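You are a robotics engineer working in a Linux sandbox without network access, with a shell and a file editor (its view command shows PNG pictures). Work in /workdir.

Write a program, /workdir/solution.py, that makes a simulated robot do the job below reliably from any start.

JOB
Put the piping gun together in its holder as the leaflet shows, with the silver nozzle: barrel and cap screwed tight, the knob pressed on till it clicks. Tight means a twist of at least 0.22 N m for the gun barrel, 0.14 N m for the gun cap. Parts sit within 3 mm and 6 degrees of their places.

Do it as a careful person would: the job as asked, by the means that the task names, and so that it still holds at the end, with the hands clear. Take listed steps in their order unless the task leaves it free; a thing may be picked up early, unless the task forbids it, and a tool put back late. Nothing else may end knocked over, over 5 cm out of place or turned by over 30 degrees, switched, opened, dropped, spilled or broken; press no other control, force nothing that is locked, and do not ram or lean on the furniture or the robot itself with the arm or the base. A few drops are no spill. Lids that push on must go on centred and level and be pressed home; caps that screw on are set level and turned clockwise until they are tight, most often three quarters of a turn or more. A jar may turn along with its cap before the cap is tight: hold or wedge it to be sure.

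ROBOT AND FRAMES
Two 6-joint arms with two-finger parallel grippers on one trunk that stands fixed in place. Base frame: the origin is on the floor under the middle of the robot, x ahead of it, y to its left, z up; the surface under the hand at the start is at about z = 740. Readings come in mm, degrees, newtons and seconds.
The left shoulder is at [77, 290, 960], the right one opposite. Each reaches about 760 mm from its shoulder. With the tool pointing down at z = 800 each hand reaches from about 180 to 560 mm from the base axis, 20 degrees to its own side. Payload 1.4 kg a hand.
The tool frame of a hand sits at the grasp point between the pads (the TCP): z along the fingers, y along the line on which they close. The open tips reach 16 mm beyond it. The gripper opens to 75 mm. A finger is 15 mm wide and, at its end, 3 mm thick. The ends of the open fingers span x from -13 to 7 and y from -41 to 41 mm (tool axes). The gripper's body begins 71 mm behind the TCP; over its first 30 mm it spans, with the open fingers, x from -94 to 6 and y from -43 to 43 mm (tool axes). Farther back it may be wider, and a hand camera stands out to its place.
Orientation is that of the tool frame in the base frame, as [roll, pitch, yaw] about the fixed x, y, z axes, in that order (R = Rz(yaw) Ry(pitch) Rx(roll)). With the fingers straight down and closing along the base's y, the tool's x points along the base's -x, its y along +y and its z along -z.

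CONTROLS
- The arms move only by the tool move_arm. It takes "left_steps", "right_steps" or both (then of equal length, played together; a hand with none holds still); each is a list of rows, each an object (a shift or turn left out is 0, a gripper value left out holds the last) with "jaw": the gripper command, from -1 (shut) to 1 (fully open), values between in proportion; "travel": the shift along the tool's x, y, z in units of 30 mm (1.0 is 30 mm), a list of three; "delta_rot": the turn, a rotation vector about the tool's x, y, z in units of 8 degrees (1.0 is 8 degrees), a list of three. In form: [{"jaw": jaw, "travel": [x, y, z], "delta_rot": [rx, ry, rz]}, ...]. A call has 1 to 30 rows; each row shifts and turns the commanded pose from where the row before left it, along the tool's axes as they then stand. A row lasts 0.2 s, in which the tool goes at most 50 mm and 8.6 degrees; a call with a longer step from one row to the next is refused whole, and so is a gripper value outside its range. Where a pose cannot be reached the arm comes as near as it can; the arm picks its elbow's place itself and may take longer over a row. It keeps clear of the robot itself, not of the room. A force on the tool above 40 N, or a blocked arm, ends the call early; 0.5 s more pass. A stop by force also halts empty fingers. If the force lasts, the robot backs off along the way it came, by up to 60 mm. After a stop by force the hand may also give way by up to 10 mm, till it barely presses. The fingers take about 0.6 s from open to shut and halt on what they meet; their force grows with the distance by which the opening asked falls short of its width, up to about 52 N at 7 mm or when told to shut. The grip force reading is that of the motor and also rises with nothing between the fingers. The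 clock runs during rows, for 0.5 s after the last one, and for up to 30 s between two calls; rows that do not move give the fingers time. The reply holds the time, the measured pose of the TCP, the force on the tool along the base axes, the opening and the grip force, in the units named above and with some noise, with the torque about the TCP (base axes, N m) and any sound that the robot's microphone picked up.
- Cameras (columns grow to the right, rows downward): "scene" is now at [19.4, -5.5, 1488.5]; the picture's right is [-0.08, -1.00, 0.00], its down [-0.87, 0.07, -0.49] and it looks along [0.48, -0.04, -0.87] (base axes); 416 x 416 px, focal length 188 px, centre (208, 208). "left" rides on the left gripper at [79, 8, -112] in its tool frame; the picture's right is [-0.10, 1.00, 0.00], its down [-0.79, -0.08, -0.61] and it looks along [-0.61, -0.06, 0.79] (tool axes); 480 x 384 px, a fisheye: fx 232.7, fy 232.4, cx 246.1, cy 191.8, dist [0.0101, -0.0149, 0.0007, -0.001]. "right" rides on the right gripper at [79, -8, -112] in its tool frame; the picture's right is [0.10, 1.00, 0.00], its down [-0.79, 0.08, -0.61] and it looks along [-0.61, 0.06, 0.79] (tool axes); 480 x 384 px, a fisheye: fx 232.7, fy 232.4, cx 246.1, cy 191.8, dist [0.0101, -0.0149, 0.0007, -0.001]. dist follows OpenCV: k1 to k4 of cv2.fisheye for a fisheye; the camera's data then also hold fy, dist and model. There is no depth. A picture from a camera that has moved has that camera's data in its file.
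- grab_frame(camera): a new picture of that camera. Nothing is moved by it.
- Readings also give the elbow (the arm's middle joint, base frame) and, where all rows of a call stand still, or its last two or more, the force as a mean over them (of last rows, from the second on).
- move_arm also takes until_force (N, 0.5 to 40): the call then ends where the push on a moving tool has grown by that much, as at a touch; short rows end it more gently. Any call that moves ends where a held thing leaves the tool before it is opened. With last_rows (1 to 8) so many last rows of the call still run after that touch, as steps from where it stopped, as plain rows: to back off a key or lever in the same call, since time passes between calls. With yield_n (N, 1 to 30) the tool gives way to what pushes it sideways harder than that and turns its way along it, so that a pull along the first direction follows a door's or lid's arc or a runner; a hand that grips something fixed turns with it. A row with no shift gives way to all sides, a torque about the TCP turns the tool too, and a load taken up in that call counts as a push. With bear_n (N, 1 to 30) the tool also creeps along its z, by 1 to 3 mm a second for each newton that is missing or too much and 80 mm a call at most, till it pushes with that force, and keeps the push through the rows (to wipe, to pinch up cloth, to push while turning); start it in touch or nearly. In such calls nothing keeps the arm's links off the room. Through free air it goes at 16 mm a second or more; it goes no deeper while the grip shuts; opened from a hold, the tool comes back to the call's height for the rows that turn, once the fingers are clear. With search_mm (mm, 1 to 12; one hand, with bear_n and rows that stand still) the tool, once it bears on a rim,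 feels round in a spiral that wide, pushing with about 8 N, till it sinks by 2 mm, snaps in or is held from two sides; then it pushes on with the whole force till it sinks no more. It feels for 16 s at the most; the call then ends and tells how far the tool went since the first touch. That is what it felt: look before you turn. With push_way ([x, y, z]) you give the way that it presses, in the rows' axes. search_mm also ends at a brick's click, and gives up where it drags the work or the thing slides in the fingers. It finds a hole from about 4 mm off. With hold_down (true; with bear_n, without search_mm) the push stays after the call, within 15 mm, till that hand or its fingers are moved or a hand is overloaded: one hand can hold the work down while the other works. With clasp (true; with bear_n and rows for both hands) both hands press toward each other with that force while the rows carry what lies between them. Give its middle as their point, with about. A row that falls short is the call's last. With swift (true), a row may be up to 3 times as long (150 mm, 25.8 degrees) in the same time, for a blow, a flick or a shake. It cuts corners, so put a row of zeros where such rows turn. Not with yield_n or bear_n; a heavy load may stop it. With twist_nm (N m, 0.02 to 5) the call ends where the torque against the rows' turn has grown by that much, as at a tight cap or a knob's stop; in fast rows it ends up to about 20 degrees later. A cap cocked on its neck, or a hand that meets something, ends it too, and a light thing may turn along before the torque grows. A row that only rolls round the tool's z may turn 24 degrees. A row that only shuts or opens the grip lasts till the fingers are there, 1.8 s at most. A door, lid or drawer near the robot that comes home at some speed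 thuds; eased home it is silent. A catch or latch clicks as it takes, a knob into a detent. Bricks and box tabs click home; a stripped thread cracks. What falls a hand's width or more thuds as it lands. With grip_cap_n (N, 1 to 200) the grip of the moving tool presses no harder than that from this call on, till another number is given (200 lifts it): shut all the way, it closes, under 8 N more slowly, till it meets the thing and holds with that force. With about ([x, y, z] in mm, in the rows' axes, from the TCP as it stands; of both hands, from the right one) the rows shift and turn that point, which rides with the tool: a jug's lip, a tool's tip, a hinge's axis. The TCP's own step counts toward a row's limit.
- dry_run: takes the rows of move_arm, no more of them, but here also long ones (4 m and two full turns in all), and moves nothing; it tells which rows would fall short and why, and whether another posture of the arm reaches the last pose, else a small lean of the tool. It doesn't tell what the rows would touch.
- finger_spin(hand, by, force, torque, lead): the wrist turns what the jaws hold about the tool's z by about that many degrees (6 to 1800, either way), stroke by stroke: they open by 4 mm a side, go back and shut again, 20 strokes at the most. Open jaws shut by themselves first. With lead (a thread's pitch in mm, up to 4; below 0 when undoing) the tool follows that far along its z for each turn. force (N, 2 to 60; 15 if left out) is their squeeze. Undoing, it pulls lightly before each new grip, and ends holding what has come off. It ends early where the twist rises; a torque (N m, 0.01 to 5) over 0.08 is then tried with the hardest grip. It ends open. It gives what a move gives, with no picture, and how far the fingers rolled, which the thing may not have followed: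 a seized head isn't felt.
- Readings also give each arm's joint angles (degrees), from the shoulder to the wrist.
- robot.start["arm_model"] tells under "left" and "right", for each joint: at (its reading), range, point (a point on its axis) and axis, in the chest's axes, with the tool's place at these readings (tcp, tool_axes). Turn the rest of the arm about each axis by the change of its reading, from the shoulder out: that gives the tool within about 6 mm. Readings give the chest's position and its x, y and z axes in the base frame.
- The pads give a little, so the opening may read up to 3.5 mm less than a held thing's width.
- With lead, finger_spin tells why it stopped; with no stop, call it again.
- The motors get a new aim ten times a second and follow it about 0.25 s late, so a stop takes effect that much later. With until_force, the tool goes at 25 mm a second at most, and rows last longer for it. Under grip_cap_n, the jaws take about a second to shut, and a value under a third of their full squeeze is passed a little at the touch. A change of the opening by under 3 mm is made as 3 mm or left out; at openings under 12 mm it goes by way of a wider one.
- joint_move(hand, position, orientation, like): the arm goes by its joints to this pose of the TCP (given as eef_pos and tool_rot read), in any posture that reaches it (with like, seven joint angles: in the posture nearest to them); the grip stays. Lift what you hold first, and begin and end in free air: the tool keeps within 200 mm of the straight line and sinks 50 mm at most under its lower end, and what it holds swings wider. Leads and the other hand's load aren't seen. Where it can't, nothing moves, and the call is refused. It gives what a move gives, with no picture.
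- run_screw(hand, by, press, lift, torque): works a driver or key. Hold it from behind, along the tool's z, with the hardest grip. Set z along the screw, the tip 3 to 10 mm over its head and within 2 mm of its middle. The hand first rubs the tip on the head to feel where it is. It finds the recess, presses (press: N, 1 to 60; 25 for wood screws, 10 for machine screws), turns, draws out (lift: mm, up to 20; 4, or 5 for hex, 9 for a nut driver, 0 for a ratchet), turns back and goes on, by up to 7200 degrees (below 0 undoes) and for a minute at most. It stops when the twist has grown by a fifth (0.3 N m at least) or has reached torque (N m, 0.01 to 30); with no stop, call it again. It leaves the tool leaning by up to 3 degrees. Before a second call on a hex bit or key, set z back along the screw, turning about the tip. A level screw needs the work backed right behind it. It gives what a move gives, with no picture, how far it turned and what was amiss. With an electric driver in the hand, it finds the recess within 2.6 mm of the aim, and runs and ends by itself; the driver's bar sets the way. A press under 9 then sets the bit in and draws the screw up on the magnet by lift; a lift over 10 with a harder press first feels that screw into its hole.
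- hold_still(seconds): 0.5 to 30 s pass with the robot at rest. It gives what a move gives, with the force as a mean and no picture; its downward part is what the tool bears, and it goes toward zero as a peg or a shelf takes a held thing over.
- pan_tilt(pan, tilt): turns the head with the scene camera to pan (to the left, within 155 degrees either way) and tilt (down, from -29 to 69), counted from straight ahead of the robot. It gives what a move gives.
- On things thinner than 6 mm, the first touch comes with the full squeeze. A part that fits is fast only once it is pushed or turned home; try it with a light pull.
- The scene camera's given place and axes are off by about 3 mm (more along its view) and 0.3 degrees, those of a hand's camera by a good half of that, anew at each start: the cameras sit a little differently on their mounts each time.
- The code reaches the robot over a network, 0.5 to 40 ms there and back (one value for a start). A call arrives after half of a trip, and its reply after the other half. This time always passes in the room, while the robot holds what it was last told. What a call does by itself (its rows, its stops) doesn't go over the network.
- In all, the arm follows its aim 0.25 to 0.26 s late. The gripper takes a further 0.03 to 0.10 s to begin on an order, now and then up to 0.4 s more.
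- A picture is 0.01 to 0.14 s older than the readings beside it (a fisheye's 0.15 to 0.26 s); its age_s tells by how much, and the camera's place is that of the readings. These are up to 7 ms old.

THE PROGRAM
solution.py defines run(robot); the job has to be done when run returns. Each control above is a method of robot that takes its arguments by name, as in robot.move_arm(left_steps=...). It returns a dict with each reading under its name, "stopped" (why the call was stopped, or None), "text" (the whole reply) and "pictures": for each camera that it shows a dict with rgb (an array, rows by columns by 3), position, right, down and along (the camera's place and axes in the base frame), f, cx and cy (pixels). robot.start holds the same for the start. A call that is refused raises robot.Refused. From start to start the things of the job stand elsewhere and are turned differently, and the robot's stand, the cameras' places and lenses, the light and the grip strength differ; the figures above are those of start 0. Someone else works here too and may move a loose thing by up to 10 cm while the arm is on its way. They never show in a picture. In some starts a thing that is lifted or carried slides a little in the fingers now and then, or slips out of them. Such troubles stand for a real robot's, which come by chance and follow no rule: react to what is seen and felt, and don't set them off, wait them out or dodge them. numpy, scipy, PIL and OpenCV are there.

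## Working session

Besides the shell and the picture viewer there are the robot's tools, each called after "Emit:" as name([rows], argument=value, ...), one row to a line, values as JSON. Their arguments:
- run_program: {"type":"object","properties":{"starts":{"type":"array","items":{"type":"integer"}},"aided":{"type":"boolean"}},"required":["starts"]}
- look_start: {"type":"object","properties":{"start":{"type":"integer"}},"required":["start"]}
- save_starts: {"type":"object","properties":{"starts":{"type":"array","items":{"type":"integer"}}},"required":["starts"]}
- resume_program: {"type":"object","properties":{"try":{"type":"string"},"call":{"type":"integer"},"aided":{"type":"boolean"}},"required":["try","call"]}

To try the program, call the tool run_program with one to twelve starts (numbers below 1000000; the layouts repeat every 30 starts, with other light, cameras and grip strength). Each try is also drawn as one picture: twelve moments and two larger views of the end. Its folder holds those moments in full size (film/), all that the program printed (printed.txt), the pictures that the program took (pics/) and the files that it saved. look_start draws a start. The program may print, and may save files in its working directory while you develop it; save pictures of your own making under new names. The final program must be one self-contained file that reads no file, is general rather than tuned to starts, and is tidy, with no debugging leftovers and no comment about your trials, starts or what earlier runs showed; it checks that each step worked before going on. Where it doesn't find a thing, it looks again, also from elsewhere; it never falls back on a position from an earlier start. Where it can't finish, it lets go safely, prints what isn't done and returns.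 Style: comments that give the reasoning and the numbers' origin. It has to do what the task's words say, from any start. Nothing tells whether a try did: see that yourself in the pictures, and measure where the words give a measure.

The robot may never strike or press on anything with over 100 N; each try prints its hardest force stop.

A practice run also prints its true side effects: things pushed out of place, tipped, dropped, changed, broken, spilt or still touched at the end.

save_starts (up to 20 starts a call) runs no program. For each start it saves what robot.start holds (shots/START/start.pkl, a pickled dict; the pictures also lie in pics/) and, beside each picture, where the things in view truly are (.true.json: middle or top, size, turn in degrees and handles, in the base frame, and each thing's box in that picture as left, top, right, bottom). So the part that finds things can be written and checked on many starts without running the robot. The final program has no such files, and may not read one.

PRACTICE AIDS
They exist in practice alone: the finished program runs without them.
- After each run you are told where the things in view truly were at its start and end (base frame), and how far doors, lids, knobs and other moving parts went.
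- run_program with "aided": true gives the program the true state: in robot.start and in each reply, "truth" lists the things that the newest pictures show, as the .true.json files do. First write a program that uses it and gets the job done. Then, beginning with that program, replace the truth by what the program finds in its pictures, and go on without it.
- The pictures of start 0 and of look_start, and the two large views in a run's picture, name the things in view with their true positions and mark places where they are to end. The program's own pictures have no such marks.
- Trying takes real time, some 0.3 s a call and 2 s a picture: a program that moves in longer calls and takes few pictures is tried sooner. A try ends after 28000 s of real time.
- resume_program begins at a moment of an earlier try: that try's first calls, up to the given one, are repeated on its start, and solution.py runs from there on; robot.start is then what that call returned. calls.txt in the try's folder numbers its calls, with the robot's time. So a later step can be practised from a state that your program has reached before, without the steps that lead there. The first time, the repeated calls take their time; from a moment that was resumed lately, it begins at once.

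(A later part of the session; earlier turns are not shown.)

```bash
cd /workdir && cat src/40_camera.py src/50_arm.py
```

```text
# ---------------------------------------------------------------- pictures

# Corners of one finger in the tool's frame, y counted outward from its pad.
FINGER = np.array([(7, 0, 16), (7, 3, 16), (-2, 0, 16), (-2, 3, 16), (7, 7, -15), (7, 24, -54),
                   (7, 24, -70), (7, 0, -70), (-62, 0, -64), (-62, 24, -64), (-19, 0, -3)], float)
SIGHT_STEPS = np.cumsum(np.linspace(1, 3.5, 60))     # mm along a line of sight, to test what hides
END_FOR_END = shift(0, 0, 90) @ turn(1, 180)         # turns the barrel round where it lies


def camera_pose(data):
    axes = np.c_[data["right"], data["down"], data["along"]]
    return frame(Rotation.from_matrix(axes).as_matrix(), data["position"])


@dataclass
class Fit:
    pose: np.ndarray
    information: np.ndarray      # of a small motion in the thing's own frame
    score: float                 # share of the expected edges that were found, 0 to 1


class Picture:
    def __init__(self, data):
        self.rgb = data["rgb"].astype(np.float32)
        self.pose = camera_pose(data)
        self.dist = data.get("dist")
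        self.focal = np.array([data["f"], data.get("fy", data["f"])])
        self.centre = np.array([data["cx"], data["cy"]]) - .5    # counted from pixel centres
        self.usable = np.zeros(self.rgb.shape[:2], np.uint8)
        self.usable[3:-3, 3:-3] = 1
        if self.dist is not None:                                # a fisheye's corners are black
            v, u = np.indices(self.usable.shape)
            self.usable[np.hypot(u - self.centre[0], v - self.centre[1]) > 238] = 0

    def bent(self, angle):
        # Beyond the lens's field (1.4 rad) the polynomial would fold back into the picture.
        return np.polyval([*self.dist[::-1], 1], np.minimum(angle, 1.4) ** 2)

    def pixels(self, points):
        P = carry(inverse(self.pose), points)
        if self.dist is None:
            return P[..., :2] / np.maximum(P[..., 2:], 1e-6) * self.focal + self.centre
        r = np.hypot(P[..., 0], P[..., 1]) + 1e-9
        angle = np.arctan2(r, P[..., 2])
        return P[..., :2] * (angle * self.bent(angle) / r)[..., None] * self.focal + self.centre

    def rays(self, uv):
        m = (np.asarray(uv, float) - self.centre) / self.focal
        if self.dist is None:
            ahead = np.ones_like(m[..., :1])
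        else:
            angle = d = norm(m)[..., None] + 1e-9
            for _ in range(5):
                angle = d / self.bent(angle)
            m, ahead = m / d * np.sin(angle), np.cos(angle)
        return unit(np.concatenate([m, ahead], -1)) @ self.pose[:3, :3].T

    def on_level(self, uv, z):
        """The points at the height z that these pixels show."""
        d, eye = self.rays(uv), self.pose[:3, 3]
        return eye + d * ((z - eye[2]) / np.minimum(d[..., 2], -1e-3))[..., None]

    def colours(self, uv):
        return cv2.remap(self.rgb, uv.astype(np.float32), None, cv2.INTER_CUBIC,
                         borderMode=cv2.BORDER_REPLICATE)

    @staticmethod
    def lookup(image, uv):
        i = np.clip(np.round(uv).astype(int), 0, np.array(image.shape[1::-1]) - 1)
        return image[i[..., 1], i[..., 0]]

    def hide_fingers(self, tool, width):
        hand = np.zeros_like(self.usable)
        hand[262:] = 1                                           # the gripper's body
        for side in (-1, 1):
            P = (FINGER + Y * width / 2) * [1, side, 1]
            P = np.vstack([(P[:, None] * t + P * (1 - t)).reshape(-1, 3) for t in (.25, .5)])
            outline = cv2.convexHull(np.round(self.pixels(carry(tool, P))).astype(np.int32))
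            cv2.fillConvexPoly(hand, outline, 1)
        self.usable[cv2.dilate(hand, np.ones((7, 7), np.uint8)) > 0] = 0

    def in_sight(self, name, pose, others):
        """The edges of a thing that neither it, the fingers nor the others (name: pose) hide."""
        shape, eye = SHAPES[name], carry(inverse(pose), self.pose[:3, 3])
        P, D, stripe = shape.edges(eye)
        keep = np.flatnonzero(self.lookup(self.usable, self.pixels(carry(pose, P))))
        sight = P[keep, None] + unit(eye - P[keep])[:, None] * SIGHT_STEPS[:, None]
        hidden = shape.inside(sight).any(1)
        for other, place in others.items():
            if other != name and norm(place[:3, 3] - pose[:3, 3]) < 260:
                hidden |= SHAPES[other].inside(carry(inverse(place) @ pose, sight)).any(1)
        keep = keep[~hidden]
        return P[keep], D[keep], stripe[keep]

    def traced(self, pose, P, D):
        """Pixels, directions and normals of edges in the picture."""
        uv = self.pixels(carry(pose, P))
        along = unit(self.pixels(carry(pose, P + .2 * D)) - uv)
        return uv, along, along[..., ::-1] * [1, -1]

    @cached_property
    def grain(self):
        """Each pixel's edge direction as a tensor, faded out under 3 grey levels a pixel (noise)."""
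        smooth = cv2.GaussianBlur(self.rgb, (0, 0), 1.2)
        gx, gy = cv2.Sobel(smooth, -1, 1, 0) / 8, cv2.Sobel(smooth, -1, 0, 1) / 8
        G = np.dstack([(gx * gx).mean(-1), (gx * gy).mean(-1), (gy * gy).mean(-1)])
        return G * (self.usable / (G[..., 0] + G[..., 2] + 9))[..., None]

    def best_of(self, name, poses, others):
        """(Merit, pose) of the one among like poses whose edges lie best along the picture's."""
        middle = poses[len(poses) // 2]
        P, D, stripe = self.in_sight(name, middle, others)
        P, D = P[~stripe], D[~stripe]
        if len(P) < 12:
            return -1, middle
        P, D = P[::len(P) // 120 + 1], D[::len(P) // 120 + 1]
        nx, ny = self.traced(middle, P, D)[2].T
        # Less 0.35 of the edge strength, so that clutter of all directions scores next to nothing.
        merit = (self.lookup(self.grain, self.pixels(carry(poses, P)))
                 * np.c_[nx * nx - .35, 2 * nx * ny, ny * ny - .35]).sum(-1).mean(-1)
        return merit.max(), poses[merit.argmax()]

    def nearest_edges(self, uv, along, normal, stripe, reach):
        """Offset along its normal, and weight, of the edge (or dark line) next to each point."""
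        s = np.arange(-reach - 2, reach + 2.01, .5)
        across = uv[:, None] + normal[:, None] * s[:, None]
        c = sum(self.colours(across + k * along[:, None]) for k in (-1, 0, 1)) / 3
        step = np.sqrt(np.square(c[:, 4:-2] - c[:, 2:-4]).mean(-1))
        valley = np.minimum(c[:, 6:], c[:, :-6]).mean(-1) - c[:, 3:-3].mean(-1)
        strength, s = np.where(stripe[:, None], valley, step), s[4:-4]
        a, b, c = strength[:, :-2], strength[:, 1:-1], strength[:, 2:]
        merit = ((b >= a) & (b > c)) * np.sqrt(np.maximum(b, 0)) * np.exp(-(s / reach) ** 2)
        at = np.arange(len(uv)), merit.argmax(1)
        a, b, c = a[at], b[at], c[at]
        weight = np.clip((b - 3) / 10, 0, 1) * (merit[at] > 0)
        peak = s[at[1]] + .25 * (a - c) / np.minimum(a - 2 * b + c, -1e-6)
        return np.where(weight > 0, peak, 0), weight

    def fit(self, name, guess, doubt, others, start=None, reaches=(6, 4, 3, 2, 2, 1.5)):
        """Moves a thing's edges onto the picture's; doubt is the covariance of the guess."""
        pose, prior = guess if start is None else start, np.linalg.inv(doubt)
        nudges = np.array([motion(x) for x in np.eye(6) * .02])
        for reach in reaches:
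            P, D, stripe = self.in_sight(name, pose, others)
            if len(P) < 12:
                return Fit(guess, np.zeros((6, 6)), 0.)
            uv, along, normal = self.traced(pose, P, D)
            offset, weight = self.nearest_edges(uv, along, normal, stripe, reach)
            J = ((self.pixels(carry(pose @ nudges, P)) - uv) * normal).sum(-1).T / .02
            pull, x = prior @ amounts(inverse(guess) @ pose), np.zeros(6)
            for scale in reach * np.array([1, .6, .4, .3]):      # stray edges count less and less
                w = weight / (1 + ((offset - J @ x) / scale) ** 2) ** 2
                information = J.T * w @ J
                x = np.linalg.solve(information + prior, J.T @ (w * offset) - pull)
            pose = pose @ motion(x)
        return Fit(pose, information, float(np.mean(weight * (np.abs(offset - J @ x) < .8))))

    def barrel_reversed(self, pose, others):
        """Tells the barrel's ends apart: it has a line 20 mm from its top, none 20 from its foot."""
        found = []
        for end in (pose, pose @ END_FOR_END):
            P, D, stripe = self.in_sight("barrel", end, others)
            last = stripe & (P[:, 2] > 65)
            if last.sum() < 8:
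                return None
            weight = self.nearest_edges(*self.traced(end, P[last], D[last]), stripe[last], 1.5)[1]
            found.append(weight.mean())
        return found[1] > found[0] if abs(found[1] - found[0]) > .2 else None


# ---------------------------------------------------------------- one arm

STIFFNESS = np.radians([80, 80, 80, 10, 10, 10])     # N m a degree: torque over lag in a push
# What the motors do not see: give under the hand's weight (degrees a mm of lever), and gear play.
SAG = np.array([0, .11, 0, .44, .6, 0]) / 100
PLAY = np.array([.13, .03, .02, 0, .05, .06])
TRAIL, SOFT = 4., .4                 # a sinking tool trails by 4 mm; each mm more presses with 0.4 N
PINCH = np.array([1., 0., 9.])       # middle of the pads' bearing area, in the tool's frame


def ease(rows):
    """Shares of a move, row by row, that starts and ends gently and tops at 1 / rows a row."""
    count = int(rows * np.pi / 2) + 1
    return (1 - np.cos(np.pi * np.arange(1, count + 1) / count)) / 2


class Trouble(Exception):
    """A step did not work."""


class Calibration:
    """Where the hand truly is for given joint angles: a Kalman filter fed with views of the holder.

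    Its state: the joints' zero errors, their errors that change from posture to posture, the
    shoulder's misplacement and the hand camera's.
    """
    DRIFT = np.array([.05, .04, .04, .08, .08, .06])

    def __init__(self, side, mount):
        self.side, self.mount, self.shoulder = side, mount, shift(SHOULDER * [1, side, 1])
        self.state = np.zeros(24)
        self.state[[1, 16]] = .5, -.8          # the arm's root leans under its weight
        self.doubt = spread(.5, .5, .5, 3, 1, 4, *self.DRIFT, 12, 8, 4, .4, .5, .3,
                            1.5, 1.5, 1.5, .15, .15, .15)

    def allow_for(self, holder, doubt):
        """All is measured from the holder, so an error in its place is one more of the shoulder."""
        A = adjoint(inverse(self.shoulder) @ holder)
        self.doubt[12:18, 12:18] += A @ doubt @ A.T

    def age(self, travel):
        keep = np.ones(24)
        keep[6:12] = np.exp(-travel / 12)      # 12 degrees on, the posture counts as a new one
        self.state *= keep
        self.doubt *= np.outer(keep, keep)
        self.doubt[6:12, 6:12] += spread(*self.DRIFT) * (1 - keep[6] ** 2)

    def root(self):
        return self.shoulder @ motion(self.state[12:18]) @ inverse(self.shoulder)

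    def errors(self, q):
        weight = carry(forward(self.side, q), (-40, 0, -90))     # the hand's centre of mass
        levers = -np.degrees(jacobian(self.side, q, weight)[..., 2, :])
        return self.state[:6] + self.state[6:12] + SAG * levers

    def links(self, q):
        root = self.root()
        return [root @ F for F in links(self.side, q + self.errors(q))]

    def tool(self, q):
        return self.links(q)[-1]

    def angles(self, tool):
        q = joint_angles(self.side, inverse(self.root()) @ tool)
        return q - self.errors(q - self.state[:6])

    def lens(self):
        return self.mount @ motion(self.state[18:])

    def camera(self, q):
        """The camera's pose, and how it shifts and turns, in its own axes, with the state."""
        q = q + self.errors(q)
        T = forward(self.side, q) @ self.lens()
        J = np.kron(np.eye(2), T[:3, :3].T) @ jacobian(self.side, q, T[:3, 3])
        return self.root() @ T, np.hstack([J, J, adjoint(inverse(T) @ self.shoulder), np.eye(6)])

    def camera_doubt(self, q):
        J = self.camera(q)[1]
        return J @ self.doubt @ J.T + spread(.15, .15, .15, .03, .03, .03)

    def learn(self, q, camera, information):
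        noise = np.linalg.inv(information + 1e-4 * np.eye(6)) + spread(.15, .15, .15, .03, .03, .03)
        before = self.state.copy()
        for _ in range(3):
            T, J = self.camera(q)
            gain = self.doubt @ J.T @ np.linalg.inv(J @ self.doubt @ J.T + noise)
            self.state = before + gain @ (amounts(inverse(T) @ camera) + J @ (self.state - before))
        self.doubt -= gain @ J @ self.doubt


class Arm:
    def __init__(self, robot, name):
        self.robot, self.name, self.side = robot, name, SIDE[name]
        self.reply = robot.start
        self.motors = joint_angles(self.side, self.read_pose())
        self.q, self.aim = self.motors.copy(), self.motors.copy()
        self.aim_known = False
        self.model = Calibration(self.side, inverse(self.read_pose())
                                 @ camera_pose(robot.start["pictures"][name]))
        self.holds, self.held = None, None     # the part in the fingers, its pose in the tool's frame

    def reading(self, what):
        return self.reply[f"{self.name}_{what}"]

    def read_pose(self):
        R = Rotation.from_euler("xyz", self.reading("tool_rot"), degrees=True).as_matrix()
        return frame(R, self.reading("eef_pos"))

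    def take_in(self, pose):
        """The pose is read finer than the joints are, so the angles are worked out from it."""
        self.motors = joint_angles(self.side, pose)
        q = np.clip(self.q, self.motors - PLAY, self.motors + PLAY)
        self.model.age(np.abs(q - self.q).max())
        self.q = q

    @property
    def tool(self):
        return self.model.tool(self.q)

    @property
    def width(self):
        return self.reading("width")

    @property
    def load(self):
        """The pose of the held part."""
        return self.tool @ self.held

    def play(self, aims, width=None, **options):
        """Sends joint aims as rows. Rows count from the last aim, so that is kept track of."""
        rows, path = [], [self.aim]
        for aim, w in zip(aims, np.broadcast_to(width, len(aims))):
            x = amounts(inverse(forward(self.side, path[-1])) @ forward(self.side, aim))
            parts = int(max(norm(x[:3]) / 47, norm(x[3:]) / 8.3)) + 1      # a row's limits: 50, 8.6
            for q in np.linspace(path[-1], aim, parts + 1)[1:]:
                x = amounts(inverse(forward(self.side, path[-1])) @ forward(self.side, q))
                rows.append({"travel": list(x[:3] / 30), "delta_rot": list(x[3:] / 8)})
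                if w is not None:
                    rows[-1]["jaw"] = float(np.clip(w / 37.5 - 1, -1, 1))
                path.append(q)
        for first in range(0, len(rows), 30):
            self.reply = self.robot.move_arm(**{f"{self.name}_steps": rows[first:first + 30]}, **options)
            self.take_in(self.read_pose())
            self.aim = path[min(first + 30, len(rows))]
            if self.reply["stopped"]:
                self.aim, self.aim_known = self.motors.copy(), False
                raise Trouble(self.reply["stopped"])

    def anchor(self):
        """In free air: sets the aim outright, at the start and after a stop has shifted it."""
        if not self.aim_known:
            self.aim = self.motors.copy()
            self.reply = self.robot.joint_move(
                hand=self.name, position=self.reading("eef_pos"),
                orientation=self.reading("tool_rot"), like=self.reading("joint angles"))
            self.take_in(self.read_pose())
            self.aim_known = True

    def glide(self, stops, speed=45, width=None):
        """Goes through joint postures, easing in and out of each; speed in mm (or 1/5.5 degree) a row."""
        aims = [self.aim]
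        for stop in stops:
            T = forward(self.side, np.linspace(aims[-1], stop, 9))
            steps = np.array([amounts(step) for step in inverse(T[:-1]) @ T[1:]])
            size = 8 * max(norm(steps[:, :3]).max(), 5.5 * norm(steps[:, 3:]).max())
            aims += list(aims[-1] + np.outer(ease(size / speed), stop - aims[-1]))
        self.play(aims[1:] + aims[-1:], width)

    def follow(self, tools, lead=0, **options):
        """One row for each pose; lead is added to the joints' aims."""
        path = self.model.angles(tools)
        if joint_room(path).min() < -1:
            raise Trouble("the way is out of the arm's reach")
        self.play(path + lead, **options)

    def slide(self, tool, speed=20, **options):
        """Goes straight to a pose near by."""
        here = self.tool
        x = amounts(inverse(here) @ tool)
        shares = ease(max(norm(x[:3]), 5.5 * norm(x[3:])) / speed)
        self.follow(np.array([here @ motion(x * s) for s in shares]),
                    np.outer(1 - shares, self.aim - self.q), **options)

    def push(self, way, rows=1):
        """Shifts the aim, and so keeps the lead that it has over the tool."""
        self.follow(shift(np.linspace(0, way, rows + 1)[1:]) @ self.model.tool(self.aim))

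    def miss(self, tool, point):
        """By how much a point of the tool falls short of where that pose would have it."""
        return carry(tool, point) - carry(self.tool, point)

    def lead(self, point):
        return self.miss(self.model.tool(self.aim), point)

    def settle(self, tool, point=PINCH, within=.7, height=1., tries=8):
        """Friction leaves the tool 1 mm aside and 4 mm off in height; this adds the miss to the aim."""
        for _ in range(tries):
            miss = self.miss(tool, point)
            if norm(miss[:2]) < within and abs(miss[2]) < height:
                break
            self.push(miss * (.7, .7, .9))

    def give(self, force, point, torque=(0, 0, 0)):
        """The joint offsets with which the soft arm exerts a force (N) and a torque (N m)."""
        J = jacobian(self.side, self.q, carry(forward(self.side, self.q), point))
        return (np.degrees(J[:3].T @ force) / 1000 + J[3:].T @ torque) / STIFFNESS

    def sink(self, tool, point, creep, force):
        """Goes down toward a pose until the tool bears with that force; tells the height left.

        While more than creep is left, it takes small steps and steers the point.
        """
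        trim = self.lead(point) * (1, 1, 0)
        level = self.lead(point)[2] - self.miss(tool, point)[2]
        while True:
            miss = self.miss(tool, point)
            gap, push = -miss[2], SOFT * (-miss[2] - level - TRAIL)
            if push >= force or gap < -12:
                return gap
            if gap > creep or norm(miss[:2]) > 1.5:
                trim += miss * (.5, .5, 0)
            touches = push > .6
            step = 3.5 if touches else 1.5 if gap > creep else np.clip(gap - 3, 2.5, 14)
            level -= step
            # An aim far beyond a touch would also push sideways; that part of it goes in as a force.
            ahead = min(gap - level, TRAIL + (0 if touches else step))
            heights = gap - ahead + (0 if touches else np.linspace(step, 0, int(step / 5) + 2)[1:])
            self.follow(shift(trim + np.outer(heights, Z)) @ tool,
                        self.give(-Z * SOFT * (gap - level - ahead), point))

    def rub(self, radius):
        """Circles twice while it keeps pushing, so that a part on a rim finds its way in."""
        angles = np.linspace(0, 4 * np.pi, 17)
        ways = np.c_[np.cos(angles), np.sin(angles), 0 * angles] * radius
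        self.follow(shift(np.vstack([ways, 0 * Z])) @ self.model.tool(self.aim))

    def relax(self):
        self.play(np.linspace(self.aim, self.q, 3 + int(norm(self.lead(PINCH)) / 20))[1:])

    def rise(self, height):
        """Straight up, as far as the arm reaches."""
        tools = shift(np.outer(np.linspace(height, 0, 6), Z)) @ self.tool
        self.slide(tools[np.argmax(joint_room(self.model.angles(tools)) > 0)])

    def close(self, squeeze):
        self.play([self.aim] * 6, 0, grip_cap_n=squeeze)

    def open(self, width):
        self.relax()
        self.play([self.aim] * 3, width, grip_cap_n=200)

    def look(self):
        picture = Picture(self.robot.grab_frame(camera=self.name)["pictures"][self.name])
        self.take_in(picture.pose @ inverse(self.model.mount))
        picture.pose = self.model.camera(self.q)[0]
        picture.hide_fingers(picture.pose @ inverse(self.model.mount), self.width)
        return picture
```

```bash
cd /workdir && cat src/60_survey.py src/70_bench.py
```

```text
# ---------------------------------------------------------------- finding things by colour

TABLE = 740.
MAP_ORIGIN, MAP_CELL, MAP_SIZE = np.array([0., -800.]), 4., (250, 400)   # what the arms can sweep
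TINT = {"holder": "dark", "collar": "pink", "nozzle": "grey", "barrel": "white",
        "plunger": "white", "cap": "pink", "sleeve": "green", "knob": "pink"}
# A lying part, by its shape: the height of its origin over the table, and the slope of its axis.
RIMS = {"collar": [(24.5, 0)], "nozzle": [(5.6, 23.3)], "barrel": [(20, 0)], "plunger": [(17, -4.7)],
        "cap": [(25.9, 0)], "sleeve": [(11.3, 0)], "knob": [(16.9, 0), (11, 26.6)]}


def ramp(value, low, high):
    return np.clip((value - low) / (high - low), 0, 1)


def map_cells():
    return MAP_ORIGIN + MAP_CELL * np.moveaxis(np.indices(MAP_SIZE), 0, -1)


def length_of(name):
    return max(centre[2] + half[2] for centre, half, _ in SHAPES[name].blocks)


def middle_of(name, pose):
    return carry(pose, Z * length_of(name) / 2)


def hull_points(block):
    centre, (x, y, z), is_round = block
    corners = hexagon(2 * x * .93) if is_round else rectangle(x, y)
    return np.vstack([np.c_[corners, np.full(len(corners), s * z)] for s in (-1, 1)]) + centre


def resting_poses(name, step):
    """The ways in which a thing can rest on the table, with its middle over the origin."""
    ways = [turn(2, a) for a in range(0, 180, step)] if name == "holder" else [np.eye(4)]
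    if name not in ("holder", "plunger", "sleeve"):
        ways.append(shift(0, 0, length_of(name)) @ turn(1, 180))
    for radius, slope in RIMS.get(name, ()):
        lying = shift(0, 0, radius) @ turn(1, 90 - slope) @ turn(2, 30)
        ways += [turn(2, a) @ lying for a in range(0, 360, step)]
    return [shift(*-middle_of(name, T)[:2], TABLE) @ T for T in ways]


@cache
def skin(name):
    """Points all over a thing's surface; the nozzle's cone is left out, for it mirrors the table."""
    grid = np.moveaxis(np.mgrid[-42:43:1.5, -69:70:1.5, -.8:137:1.5], 0, -1)
    solid = SHAPES[name].inside(grid)
    points = grid[solid & ~ndimage.binary_erosion(solid)]
    return points[points[:, 2] > 24] if name == "nozzle" else points


class Colours:
    """A picture's colours as ratios to the table's, which takes out the light's and the lens's cast."""

    def __init__(self, picture):
        self.picture = picture
        self.zoom = 2 if picture.dist is None else .35           # makes a pixel about 2 mm
        cells = map_cells()
        self.cell_pixels = self.pixels(np.dstack([cells, np.full(MAP_SIZE, TABLE)]))
        usable, rgb = (cv2.resize(image, None, fx=self.zoom, fy=self.zoom,
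                                  interpolation=cv2.INTER_LINEAR if self.zoom > 1 else cv2.INTER_AREA)
                       for image in (picture.usable, picture.rgb))
        self.seen = usable > 0
        near = Picture.lookup(self.seen, self.cell_pixels) & (
            norm((cells - (420, 0)) / (220, 330)) < 1)           # table for the most part
        rgb = (rgb + 4) / np.median(Picture.lookup(rgb + 4, self.cell_pixels[near]), 0)
        logs, wide = np.log(rgb), np.log(cv2.GaussianBlur(rgb, (0, 0), 3))
        light, red, blue = logs.mean(-1), logs[..., 0] - logs[..., 1], logs[..., 2] - logs[..., 1]
        # Against the blue-grey table, whose own ratios scatter by 0.02 and stay the same in shadow,
        # pink has red 0.5 and blue 0.1, green red -0.4, wood and gold blue -0.4 or less, and white,
        # steel and the holder red - blue 0.1 to 0.15. A black hole takes the hue of its rim.
        plain = ramp(red, .25, .15) * ramp(red, -.12, -.02) * ramp(blue, -.25, -.15)
        plain_rim = ramp(norm(wide - wide.mean(-1, keepdims=True)), .25, .15)
        grey = plain * ramp(red - blue, .03, .11)
        self.light = light
        self.maps = {
            "table": ramp(np.hypot(red, blue), .085, .04) * ramp(light, -.7, -.45) * ramp(light, .35, .2),
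            "pink": ramp(red, .12, .36) * ramp(blue, -.06, .02),
            "green": ramp(red, -.05, -.22),
            "white": grey * ramp(light, -.55, -.25),
            "dark": np.maximum(plain * ramp(light, -.3, -.5), plain_rim * ramp(light, -1, -1.2)),
            "grey": plain_rim * np.maximum(grey, ramp(light, -.5, -.8))}

    def pixels(self, points):
        return (self.picture.pixels(points) + .5) * self.zoom - .5

    def on_level(self, uv, z):
        return self.picture.on_level((uv + .5) / self.zoom - .5, z)

    def outline(self, name, pose, margin):
        mask = np.zeros(self.seen.shape, np.uint8)
        for centre, half, is_round in SHAPES[name].blocks:
            uv = self.pixels(carry(pose, hull_points((centre, np.add(half, margin), is_round))))
            cv2.fillConvexPoly(mask, cv2.convexHull(np.round(uv).astype(np.int32)), 1)
        return mask > 0

    def table_top(self):
        """Of the map's cells: those within the table's edges, and those of them that are covered."""
        bare = (Picture.lookup(self.maps["table"], self.cell_pixels) > .5).astype(np.uint8)
        bare = cv2.morphologyEx(bare, cv2.MORPH_OPEN, np.ones((3, 3), np.uint8))
        _, labels, stats, _ = cv2.connectedComponentsWithStats(bare)
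        if len(stats) < 2:
            raise Trouble("the table is not in sight")
        largest = (labels == 1 + stats[1:, cv2.CC_STAT_AREA].argmax()).astype(np.uint8)
        top = cv2.fillConvexPoly(np.zeros_like(bare), cv2.convexHull(cv2.findNonZero(largest)), 1)
        top = ndimage.binary_erosion(top, iterations=2)
        return top, top & (bare == 0)

    def keep_to(self, cells):
        """Leaves out all that lies off these cells of the map."""
        v, u = np.indices(self.seen.shape)
        index = (self.on_level(np.dstack([u, v]), TABLE)[..., :2] - MAP_ORIGIN) / MAP_CELL
        self.seen &= Picture.lookup(cells, index[..., ::-1])

    def match(self, name, pose, tint, reach=12):
        """Slides a thing's outline over its colour: the best overlap (Dice's, 0 to 1) and its pose."""
        uv = self.pixels(carry(pose, skin(name)))
        corner = np.floor(uv.min(0)).astype(int) - 5
        size = np.ceil(uv.max(0)).astype(int) + 6 - corner
        if size.max() > 250:
            return 0., pose
        shape = np.zeros(size[::-1], np.float32)
        shape[tuple(np.round(uv - corner).astype(int).T[::-1])] = 1
        shape = cv2.morphologyEx(shape, cv2.MORPH_CLOSE, np.ones((2, 2)))
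        around = cv2.dilate(shape, np.ones((9, 9)))
        shape = cv2.GaussianBlur(shape, (0, 0), 1)
        colour, seen = (cv2.warpAffine(image, np.c_[np.eye(2), reach - corner], tuple(size + 2 * reach))
                        for image in (tint, self.seen.astype(np.float32)))
        # What is out of sight counts as half a miss.
        both, theirs, ours = (cv2.matchTemplate(a, b, cv2.TM_CCORR) for a, b in (
            (colour, shape), (colour * colour, around), (.5 + .5 * seen, shape * shape)))
        overlap = 2 * both / (theirs + ours)
        moved = np.array(np.unravel_index(overlap.argmax(), overlap.shape))[::-1] - reach
        middle = carry(pose, skin(name).mean(0))
        return float(overlap.max()), shift(
            self.on_level(self.pixels(middle) + moved, middle[2]) - middle) @ pose

    def hollow(self, pose, inner, outer, z):
        """How much darker an upright thing is at one radius than at another, from 0 to 1."""
        a, b = (Picture.lookup(self.light, self.pixels(carry(pose, np.c_[
            hexagon(r * np.sqrt(3)), np.full(6, z)]))).mean() for r in (inner, outer))
        return ramp(b - a, .05, .35)

    def patches(self, name, step):
        """For each patch of a thing's colour: (overlap, pose) of each way in which it might rest there."""
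        tint = (self.maps[TINT[name]] * self.seen).astype(np.float32)
        centre, (radius, _, _), _ = max(SHAPES[name].blocks, key=lambda block: block[1][0])
        glow = cv2.GaussianBlur(tint, (0, 0), radius / 3)
        v, u = np.nonzero((glow == cv2.dilate(glow, np.ones((15, 15)))) & (glow > .2))
        ways = [(way, carry(way, centre)) for way in resting_poses(name, step)]
        for k in np.argsort(-glow[v, u])[:14]:
            yield [self.match(name, shift(self.on_level(np.array([u[k], v[k]]), bulk[2]) - bulk) @ way, tint)
                   for way, bulk in ways]

    def likeness(self, name, overlap, pose):
        # Parts are laid out standing, the barrel lying; another way takes better proof.
        if (pose[2, 2] > .9) == (name == "barrel"):
            return .7 * overlap
        if name in ("collar", "nozzle"):
            return overlap * (.5 + .5 * self.hollow(pose, *((9, 23, 22) if name == "collar" else (3, 16, 33))))
        return overlap * (1 - .5 * (name == "cap") * self.hollow(pose, 12, 21, 17))

    def candidates(self, name):
        """(Likeness, pose) of a thing at each patch of its colour, the best first."""
        found = [best((self.likeness(name, *way), way[1]) for way in ways)
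                 for ways in self.patches(name, 15 if name in ("holder", "barrel", "plunger") else 45)]
        return ranked(item for item in found if item[0] > .3)

    def assign(self, names, holder):
        """name: its candidates, less those that another thing explains better."""
        # What lies far from the holder is more likely the mill's.
        left = {name: ranked((score * (1 - .3 * ramp(norm(pose[:2, 3] - holder[:2, 3]), 350, 550)), pose)
                             for score, pose in self.candidates(name)) for name in names}
        done = {}
        while any(left.values()):
            name = max(left, key=lambda n: left[n][0][0] if left[n] else 0)
            done[name] = left.pop(name)
            taken = self.outline(name, done[name][0][1], 2)
            left = {n: [c for c in found if Picture.lookup(
                taken, self.pixels(carry(c[1], skin(n)))).mean() < .5] for n, found in left.items()}
        return done


# ---------------------------------------------------------------- free space

# Balls (x, y, z, radius) in the tool's frame. A finger's y counts outward from its pad.
FINGER_BALLS = np.array([(6, 1.5, 15, 1.5), (-1, 1.5, 15, 1.5), (3, 2, 6, 4), (-7, 2, 5, 4),
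                         (1, 3, -6, 6), (-14, 3, -6, 6), (-1, 5, -22, 8), (-23, 5, -22, 9),
                         (-5, 11, -48, 13), (-26, 11, -46, 13), (-46, 11, -56, 13)], float)
BODY_BALLS = np.array([(x, y, -87, 18) for x in (-78, -55, -33, -10) for y in (-27, 0, 27)]
                      + [(-44, 0, z, 47) for z in (-125, -165, -205)]
                      + [(20, 0, -130, 22), (52, 0, -128, 20)], float)
CAMERA_RADIUS, LINK_RADIUS = 24, 45
MAST = (shift(0, 0, 1120), (40, 40, 380), True)      # carries the head


class Bench:
    """Where things are: the known ones by name and pose, all else as two maps of covered ground."""

    def __init__(self):
        self.places = {}
        self.open_cells = None       # cells of the map on which a part may lie
        self.tall = None             # cells that something tall covers
        self.clutter = []            # (distance to the nearest covered cell, height)

    def map_table(self, top, covered):
        # Only the leaflets and the mill's body are over 130 mm across both ways.
        tall = cv2.morphologyEx(covered.astype(np.uint8), cv2.MORPH_OPEN, np.ones((33, 33)))
        self.tall = ndimage.binary_dilation(tall, iterations=4) & covered
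        self.open_cells = top & ~self.tall

    def map_clutter(self, low):
        # The nozzle block and the mill's small parts are some 40 mm high, the leaflets 270.
        self.clutter = [(ndimage.distance_transform_edt(~cells) * MAP_CELL, TABLE + height)
                        for cells, height in ((low, 42), (self.tall, 270)) if cells.any()]

    def free_spots(self, name, wanted):
        """Three bare places of the table, well apart and as near as may be to the wanted one."""
        spots = map_cells()[ndimage.binary_erosion(self.open_cells, iterations=18)]
        gaps = self.distances(np.c_[spots, np.full(len(spots), TABLE + 10)])
        room = np.min([d for n, d in gaps.items() if n not in (name, "table")], 0) - length_of(name) / 2
        merit = np.minimum(room, 80) - norm(spots - wanted) / 5
        found = []
        for _ in range(3):
            found.append(spots[merit.argmax()])
            merit[norm(spots - found[-1]) < 70] = -np.inf
        return found

    def distances(self, points):
        """name: the distance of each point from that thing."""
        found = {"table": points[..., 2] - TABLE}
        index = (points[..., 1::-1] - MAP_ORIGIN[::-1]) / MAP_CELL
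        for k, (aside, top) in enumerate(self.clutter):
            found[k] = np.hypot(Picture.lookup(aside, index), np.maximum(points[..., 2] - top, 0))
        blocks = [(name, pose @ shift(centre), half, is_round) for name, pose in self.places.items()
                  for centre, half, is_round in SHAPES[name].blocks]
        for name, pose, half, is_round in blocks + [("mast", *MAST)]:
            P = np.abs(carry(inverse(pose), points))
            if is_round:
                P[..., 0], P[..., 1] = np.hypot(P[..., 0], P[..., 1]), 0
            found[name] = np.minimum(found.get(name, np.inf), norm(np.maximum(P - half, 0)))
        return found

    def room(self, arm, q, width, near=(), load=None):
        """The arm's clearance in each posture. Fingers and load may touch the things in near."""
        frames = arm.model.links(q)
        close = [(FINGER_BALLS + [0, width / 2, 0, 0]) * [1, s, 1, 1] for s in (-1, 1)]
        if load is not None:
            name, held = load
            for centre, (r, _, h), _ in SHAPES[name].blocks:
                for z in np.linspace(-h, h, int(h / 10) + 2):
                    ring = np.c_[hexagon(r * np.sqrt(3)), np.full(6, z)] + centre
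                    close.append(np.c_[carry(held, ring), np.full(6, 2)])
        close = np.vstack(close)
        balls = np.vstack([close, BODY_BALLS, [*carry(arm.model.mount, -10 * Z), CAMERA_RADIUS]])
        forearm = carry(frames[2], np.linspace(.4, 1, 3)[:, None] * FOREARM)
        points = np.concatenate([carry(frames[-1], balls[:, :3]), forearm], -2)
        radii = np.r_[balls[:, 3], [LINK_RADIUS] * 3]
        return np.min([(d - radii)[..., len(close) * (name in near):].min(-1)
                       for name, d in self.distances(points).items()], 0)

    def costs(self, arm, tools, rise, width, near=(), load=None, least=2):
        """How awkward it is to work at each of these poses, coming down by rise; inf if impossible."""
        q = np.array([arm.model.angles(shift(0, 0, z) @ tools)
                      for z in np.linspace(0, rise, int(np.ceil(rise / 30)) + 1)])
        reach, cost = joint_room(q).min(0), np.full(len(tools), np.inf)
        ok = reach > 3
        if ok.any():
            q = q[:, ok]
            room = self.room(arm, q, width, near, load).min(0)
            cost[ok] = np.where(room < least, np.inf,
                                2 * ramp(reach[ok], 18, 3) ** 2 + 4 * ramp(room, least + 22, least) ** 2
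                                + (q[0, :, 5] / 90) ** 2 + ((q[0, :, 4] - 90) / 45) ** 2
                                + ramp(q[0, :, 0], 30, 70))      # reaching across the robot's middle
        return cost

    def route(self, arm, goal, width):
        """Postures that lead to the goal with room to spare: the shortest way over a random roadmap."""
        load = (arm.holds, arm.held) if arm.holds else None
        ends = np.array([arm.q, goal])
        tools, ends_room = arm.model.tool(ends), self.room(arm, ends, width, load=load)
        rng = np.random.default_rng(0)
        # Stops on the way: above or behind either end, and between them with the arm raised.
        rise = rng.uniform(10, 150, (40, 1, 1))
        lifted = (shift(rise * Z) @ tools @ shift(-rise * Z * rng.uniform(0, 2, (40, 1, 1)) ** 2)
                  @ turn(1, -rise[..., 0] * rng.uniform(0, .15, (40, 1))))
        between = ends[0] + rng.uniform(-.1, 1.1, (120, 1)) * (goal - ends[0]) + rng.uniform(
            0, 1, (120, 1)) * rng.normal((0, -20, -5, 0, 0, 0), (10, 10, 14, 18, 12, 12), (120, 6))
        stops = np.vstack([arm.model.angles(shift(rise[:8] * Z) @ tools).reshape(-1, 6),
                           arm.model.angles(lifted).reshape(-1, 6), between])
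        stops = stops[joint_room(stops) > 2]

        for margin, slope in ((25, .25), (12, .1), (4, 0)):
            def is_free(q):
                # Near an end that has less room than the margin, as much as it has will do.
                away = norm(arm.model.tool(q)[:, None, :3, 3] - tools[:, :3, 3])
                need = np.minimum((ends_room - 1 + slope * away).min(-1), margin)
                return self.room(arm, q, width, load=load) >= need

            nodes = np.vstack([ends, stops[is_free(stops)]])
            length = norm((nodes[:, None] - nodes) * (1, 1, 1, .8, .6, .5)) + 12    # 12 for a halt
            tested = set()
            for _ in range(250):
                total, before = csgraph.dijkstra(length, indices=1, return_predecessors=True)
                if total[0] > 1e4:
                    break
                path = [0]
                while path[-1] != 1:
                    path.append(before[path[-1]])
                for a, b in zip(path, path[1:]):
                    count = int(np.abs(nodes[a] - nodes[b]).max() / 1.5) + 2
                    if (a, b) not in tested and not is_free(np.linspace(nodes[a], nodes[b], count)).all():
                        length[a, b] = length[b, a] = 1e5
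                        break
                    tested.add((a, b))
                else:
                    return nodes[path[1:]]
        raise Trouble("no free way for the arm")
```

```bash
cd /workdir && sed -n 1,330p src/80_job.py
```

```text
# ---------------------------------------------------------------- the parts

@dataclass
class Part:
    """Heights are those of its lower end over the table, from the sizes of what lies below it."""
    width: float         # between the pads
    hold: float          # z on the part at which it is pinched
    clear: float         # height at which it clears the gun so far
    entry: float         # height at which its close fit begins
    rest: float          # height at which it is let go
    seat: float          # height when it is home
    twist: float = 0     # N m to tighten it to: over twice what is asked, for the reading is rough


# In the leaflet's order. The nozzle is let go where the fingers meet the collar, its tip in the hole.
PARTS = {
    "collar": Part(49, 19.5, 58, 58, 50, 50),
    "nozzle": Part(39, 32, 72, 56, 52.5, 21.5),
    "barrel": Part(40, 62, 72, 72, 64, 55, twist=.5),
    "plunger": Part(12, 116, 145, 145, 57.5, 57.5),
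    "cap": Part(52, 12.5, 193, 178, 142, 133, twist=.36),
    "sleeve": Part(23, 13, 193, 193, 151, 151),
    "knob": Part(34, 15, 193, 193, 184, 183.5),
}
SQUEEZE = 35                                     # N, for carrying
THREAD_LEAD = 3                                  # mm a turn, on both threads
PARKED = np.array([-50., 0, 100, 70, 90, 0])     # out to the side, clear of the head's view
# Leans of the fingers against a part's axis. At 20 degrees the arm reaches farther than with the
# fingers straight down, and the hand's camera still sees the holder; a lying part needs more.
PITCHES = (20, 30, 10, 40, 50, 60, 70, 80, 90, -45, -55, -65)


def grip(hold, pitch):
    """The tool's pose in a part's frame."""
    return shift(0, 0, hold) @ turn(1, -pitch) @ DOWN @ shift(-PINCH)


def spins(name):
    """Turns about its axis that leave a part looking the same."""
    return turn(2, np.arange(0, 360, 60 if name == "collar" else 10))


def opening(name):
    return min(75, PARTS[name].width + 22)


def is_lying(pose):
    return abs(pose[2, 2]) < .7


def world_doubt(pose, about, *deviations):
    """A covariance given in the base's axes about a point, in the thing's own frame."""
    A = adjoint(inverse(pose) @ shift(about))
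    return A @ spread(*deviations) @ A.T


def grid(reach, step, first=X, second=Y):
    d = np.arange(-reach, reach + step / 2, step)
    return shift((d[:, None, None] * first + d[:, None] * second).reshape(-1, 3))


# ---------------------------------------------------------------- looking about

class Scout:
    """Moves the arms about the bench and keeps its picture of the bench up to date."""

    def __init__(self, robot):
        self.robot = robot
        self.arms = [Arm(robot, name) for name in SIDE]
        self.bench = Bench()
        self.places = self.bench.places
        self.done = []               # the parts that are home and fast
        self.rng = np.random.default_rng(0)

    def home(self, z):
        return self.places["holder"] @ shift(0, 0, z)

    def off_axis(self, pose):
        return norm((pose - self.places["holder"])[:2, 3])

    # ---- moving

    def travel(self, arm, tool, width=None):
        """Takes an arm round all obstacles to a pose; the other one makes way first."""
        for other in self.arms:
            if other is not arm:
                self.park(other)
        self.move(arm, arm.model.angles(tool), width)

    def move(self, arm, goal, width=None):
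        if joint_room(goal) < 0:
            raise Trouble("the pose is out of the arm's reach")
        arm.anchor()
        arm.glide(self.bench.route(arm, goal, max(arm.width, width or 0)), width=width)

    def park(self, arm):
        if np.abs(arm.q - PARKED).max() > 3:
            self.move(arm, PARKED)

    # ---- the head's camera

    def overview(self, pan=0, tilt=56):
        self.robot.pan_tilt(pan=pan, tilt=tilt)
        return Colours(Picture(self.robot.grab_frame(camera="scene")["pictures"]["scene"]))

    def first_survey(self):
        for arm in self.arms:                # nothing is known yet, but the way out is level and high
            arm.anchor()
            arm.glide([PARKED])
        for pan, tilt in ((0, 56), (15, 48), (-15, 64)):
            view = self.overview(pan, tilt)
            self.bench.map_table(*view.table_top())
            view.keep_to(self.bench.open_cells)
            found = view.candidates("holder")
            if found and found[0][0] > .6:
                break
        else:
            raise Trouble("the holder is not in sight")
        holder = view.picture.fit("holder", found[0][1], spread(3, 3, .1, .01, .01, 6), {},
                                  reaches=(1.5,) * 3).pose
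        self.places["holder"] = holder = shift(*holder[:2, 3], TABLE) @ turn(2, heading(holder[:3, 0]))
        for arm in self.arms:
            arm.model.allow_for(holder, spread(4, 4, 1, .2, .2, 1))
        self.sort_out(view)

    def survey(self):
        for arm in self.arms:
            self.park(arm)
        return self.sort_out(self.overview())

    def leave_out_gun(self, view):
        view.keep_to(self.bench.open_cells)
        for name in ("holder", *self.done):
            view.seen &= ~view.outline(name, self.places[name], 3)

    def sort_out(self, view):
        """Notes where the loose parts and all other things are; gives each part's likely poses."""
        self.leave_out_gun(view)
        found = view.assign([name for name in PARTS if name not in self.done], self.places["holder"])
        self.places.update({name: options[0][1] for name, options in found.items()})
        covered = view.table_top()[1] & self.bench.open_cells
        for name, pose in self.places.items():
            covered &= ~Picture.lookup(view.outline(name, pose, 9), view.cell_pixels)
        self.bench.map_clutter(ndimage.binary_opening(covered, iterations=2))
        return found

    # ---- the hands' cameras

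    def viewpoints(self, arm, target, spot, count, tilt=0, pitches=(-5, 45)):
        """Tool poses with the target near a spot (mean, scatter) of the tool's frame."""
        azimuth = heading(target - SHOULDER * [1, arm.side, 1])
        yaw, pitch, roll = self.rng.uniform((-80, pitches[0], -tilt), (80, pitches[1], tilt), (count, 3)).T
        return (shift(target) @ turn(2, azimuth + yaw) @ turn(0, roll) @ turn(1, -pitch) @ DOWN
                @ shift(-np.add(spot[0], self.rng.uniform(-1, 1, (count, 3)) * spot[1])))

    def look_at(self, target, distance, name, pitches=(-5, 45)):
        """Takes the nearer hand to where nothing but the named part blocks its view of a point."""
        options = []
        for arm in self.arms:
            tools = self.viewpoints(arm, target, ((15, 0, distance), (5, 5, 15)), 70, pitches=pitches)
            cost = self.bench.costs(arm, tools, 0, 75, least=20)
            sight = np.linspace(carry(tools, arm.model.mount[:3, 3]), target, 12)[:-2]
            gap = np.min([d for n, d in self.bench.distances(sight).items()
                          if n not in (name, "table")], (0, 1))
            cost += 4 * ramp(gap, 35, 0) + norm(target - SHOULDER * [1, arm.side, 1]) / 100
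            options.append((-cost.min(), arm, tools[cost.argmin()]))
        merit, arm, tool = best(options)
        if merit == -np.inf:
            raise Trouble(f"no hand can get a look at the {name}")
        self.travel(arm, tool, 75)
        return arm

    def check_on_holder(self, arm, picture, search=False):
        """Corrects the arm's calibration, and with it the picture's pose, by the holder in it."""
        holder, start = self.places["holder"], None
        others = {**self.places, arm.holds: arm.load} if arm.holds else self.places
        if search:
            a = np.arange(-13, 13.1)
            sweep = (turn(0, a)[:, None] @ turn(1, a)).reshape(-1, 4, 4)
            start = best(picture.best_of("holder", picture.pose @ turn(2, roll) @ sweep
                                         @ inverse(picture.pose) @ holder, others)
                         for roll in (-6, -3, 0, 3, 6))[1]
        A = adjoint(inverse(holder) @ picture.pose)
        fit = picture.fit("holder", holder, 4 * A @ arm.model.camera_doubt(arm.q) @ A.T, others, start,
                          (6, 4, 3, 2, 2, 1.5) if search else (4, 3, 2, 1.5))
        if fit.score < .45:
            return False
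        A = adjoint(inverse(fit.pose) @ picture.pose)
        arm.model.learn(arm.q, holder @ inverse(fit.pose) @ picture.pose, A.T @ fit.information @ A)
        picture.pose = arm.model.camera(arm.q)[0]
        return True

    def calibrate(self, arm):
        """Looks at the holder from six sides, each the one that the arm is least sure of."""
        target, good = carry(self.places["holder"], 35 * Z), 0
        for _ in range(14):
            spot = ((5, 0, 150), (10, 10, 20)) if good == 0 else ((15, 0, 135), (30, 55, 45))
            tools = self.viewpoints(arm, target, spot, 80, tilt=20 * (good > 0))
            cost = self.bench.costs(arm, tools, 0, 75, least=45 if good < 2 else 25)
            postures = arm.model.angles(tools)
            for k in np.flatnonzero(cost < np.inf) if good else ():
                cost[k] = .3 * cost[k] - np.log(np.linalg.det(arm.model.camera_doubt(postures[k])))
            if cost.min() == np.inf:
                continue
            self.travel(arm, tools[cost.argmin()], 75)
            good += self.check_on_holder(arm, arm.look(), search=True)
            if good == 6:
                return
        raise Trouble(f"the {arm.name} hand's camera does not make out the holder")

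    def fit_at_rest(self, picture, name, guess, reach, turns=(0,)):
        """Fits a resting part, which may be off the guess by reach and by these turns."""
        middle = shift(middle_of(name, guess))
        start = best(picture.best_of(name, grid(reach, 2) @ middle @ turn(2, a) @ inverse(middle) @ guess,
                                     self.places) for a in turns)[1]
        doubt = world_doubt(start, middle_of(name, start), 5, 5, .7, .3, .3, 8)
        return picture.fit(name, start, doubt, self.places, reaches=(4, 3, 2, 2, 1.5))

    def inspect(self, name):
        """Measures from close by where a loose part is and which way up; tells whether it is there."""
        target = middle_of(name, self.places[name])
        picture = self.look_at(target, 85 + .6 * length_of(name), name).look()
        view = Colours(picture)
        self.leave_out_gun(view)
        guesses = ranked([way for ways in view.patches(name, 10) for way in ways
                          if norm(middle_of(name, way[1]) - target) < 80] + [(.5, self.places[name])])
        options = []
        for standing in (True, False):
            for overlap, pose in [way for way in guesses if is_lying(way[1]) != standing][:4]:
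                turns = range(0, 60, 6) if name == "collar" and standing else (0,) if standing else (-5, 0, 5)
                fit = self.fit_at_rest(picture, name, pose, 8, turns)
                options.append((fit.score + .5 * overlap, fit))
        fit = best(options)[1]
        if fit.score < .45:
            return False
        if name == "barrel":
            is_reversed = picture.barrel_reversed(fit.pose, self.places)
            if is_reversed is None:
                return False
            if is_reversed:
                fit = self.fit_at_rest(picture, name, fit.pose @ END_FOR_END, 2)
        self.places[name] = fit.pose
        return True

    def search(self, name):
        """Likely poses of a part: by the head's camera, then by the hands' over each patch of the table."""
        last = self.places.get(name)
        for score, pose in self.survey().get(name, [])[:2]:
            yield pose
        if last is not None and self.off_axis(last) > 40:
            yield shift(0, 0, min(0, TABLE + 20 - last[2, 3])) @ last
        for offset in ((90, 0), (60, -190), (60, 190), (-130, -190), (-130, 190), (-130, 0)):
            try:
                arm = self.look_at(self.home(0)[:3, 3] + (*offset, 0), 190, name, pitches=(-10, 20))
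            except Trouble:
                continue
            view = Colours(arm.look())
            self.leave_out_gun(view)
            loose = [other for other in PARTS if other not in self.done]
            for score, pose in view.assign(loose, self.places["holder"]).get(name, [])[:1]:
                yield pose

    def find(self, name):
        for pose in self.search(name):
            self.places[name] = pose
            if self.inspect(name) or self.inspect(name):     # the second look is from another side
                return
        raise Trouble(f"the {name} is nowhere to be seen")

    def measure_load(self, arm, picture):
        """Updates the held part's pose in the hand, in which it may have slid or swung."""
        name, tool = arm.holds, picture.pose @ inverse(arm.model.lens())
        A = adjoint(inverse(arm.held) @ shift(PINCH))
        fit = picture.fit(name, tool @ arm.held, A @ spread(1, 1.5, 1, 1.5, 2, 1.5) @ A.T, {})
        start = best(picture.best_of(name, tool @ shift(PINCH) @ grid(10, 2, X, Z) @ turn(1, angle)
                                     @ shift(-PINCH) @ arm.held, {}) for angle in range(-24, 25, 4))[1]
        slid = picture.fit(name, start, A @ spread(3, 1.5, 3, 2, 5, 2) @ A.T, {})
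        fit = slid if slid.score > fit.score + .04 else fit
        if fit.score < .4:
            raise Trouble(f"the {name} is not in the fingers as it should be")
        arm.held = inverse(tool) @ fit.pose

    def measure_on_gun(self, arm, name):
        """Looks for a part on the gun's axis; notes its pose and tells whether it is there."""
        picture, part = arm.look(), PARTS[name]
        self.check_on_holder(arm, picture)
        heights = np.arange(part.seat - 3, (part.rest if part.twist else part.seat) + 10)
        start = picture.best_of(name, self.home(0) @ shift(np.outer(heights, Z)), self.places)[1]
        fit = picture.fit(name, start, world_doubt(start, middle_of(name, start), .7, .7, 1.5, 1.5, 1.5, 3),
                          self.places, reaches=(3, 2, 2, 1.5))
        if fit.score > .45:
            self.places[name] = fit.pose
        return fit.score > .45

    def sits(self, name, highest):
        """Whether the part, as last measured, stands on the gun's axis no higher than that."""
        pose = self.places[name]
        return (self.off_axis(pose) < 2.5 and angle_between(pose[:3, 2], Z) < 4
                and pose[2, 3] - TABLE < highest)

    def confirm(self, name, highest, arm=None):
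        """Whether pictures show it sitting so: from where the arm is, else from two other places."""
        for k in range(arm is None, 3):
            if k:
                top = PARTS[name].seat + length_of(name)
                arm = self.look_at(carry(self.home(top), -10 * Z), 80, name,
                                   pitches=(-15, 10) if name == "nozzle" else (0, 30))
            if self.measure_on_gun(arm, name) and self.sits(name, highest):
                return True
        return False


# ---------------------------------------------------------------- the job

class Job(Scout):

    # ---- choosing grips

    def grips(self, arm, name, pose, pitch):
        """Tool poses that pinch a resting part with that lean, and their costs."""
        part = PARTS[name]
        if is_lying(pose) and name != "collar":
            pose = pose @ turn(2, heading(pose[2, :2]))      # so that one of the spins closes level
        tools = pose @ spins(name) @ grip(part.hold, pitch)
        tools = tools[(tools[:, 2, 2] < -.6) & (np.abs(tools[:, 2, 1]) < .55)]
        if not len(tools):
            return tools, np.zeros(0)
        # Where the tips would touch the table, they take the part a little higher.
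```

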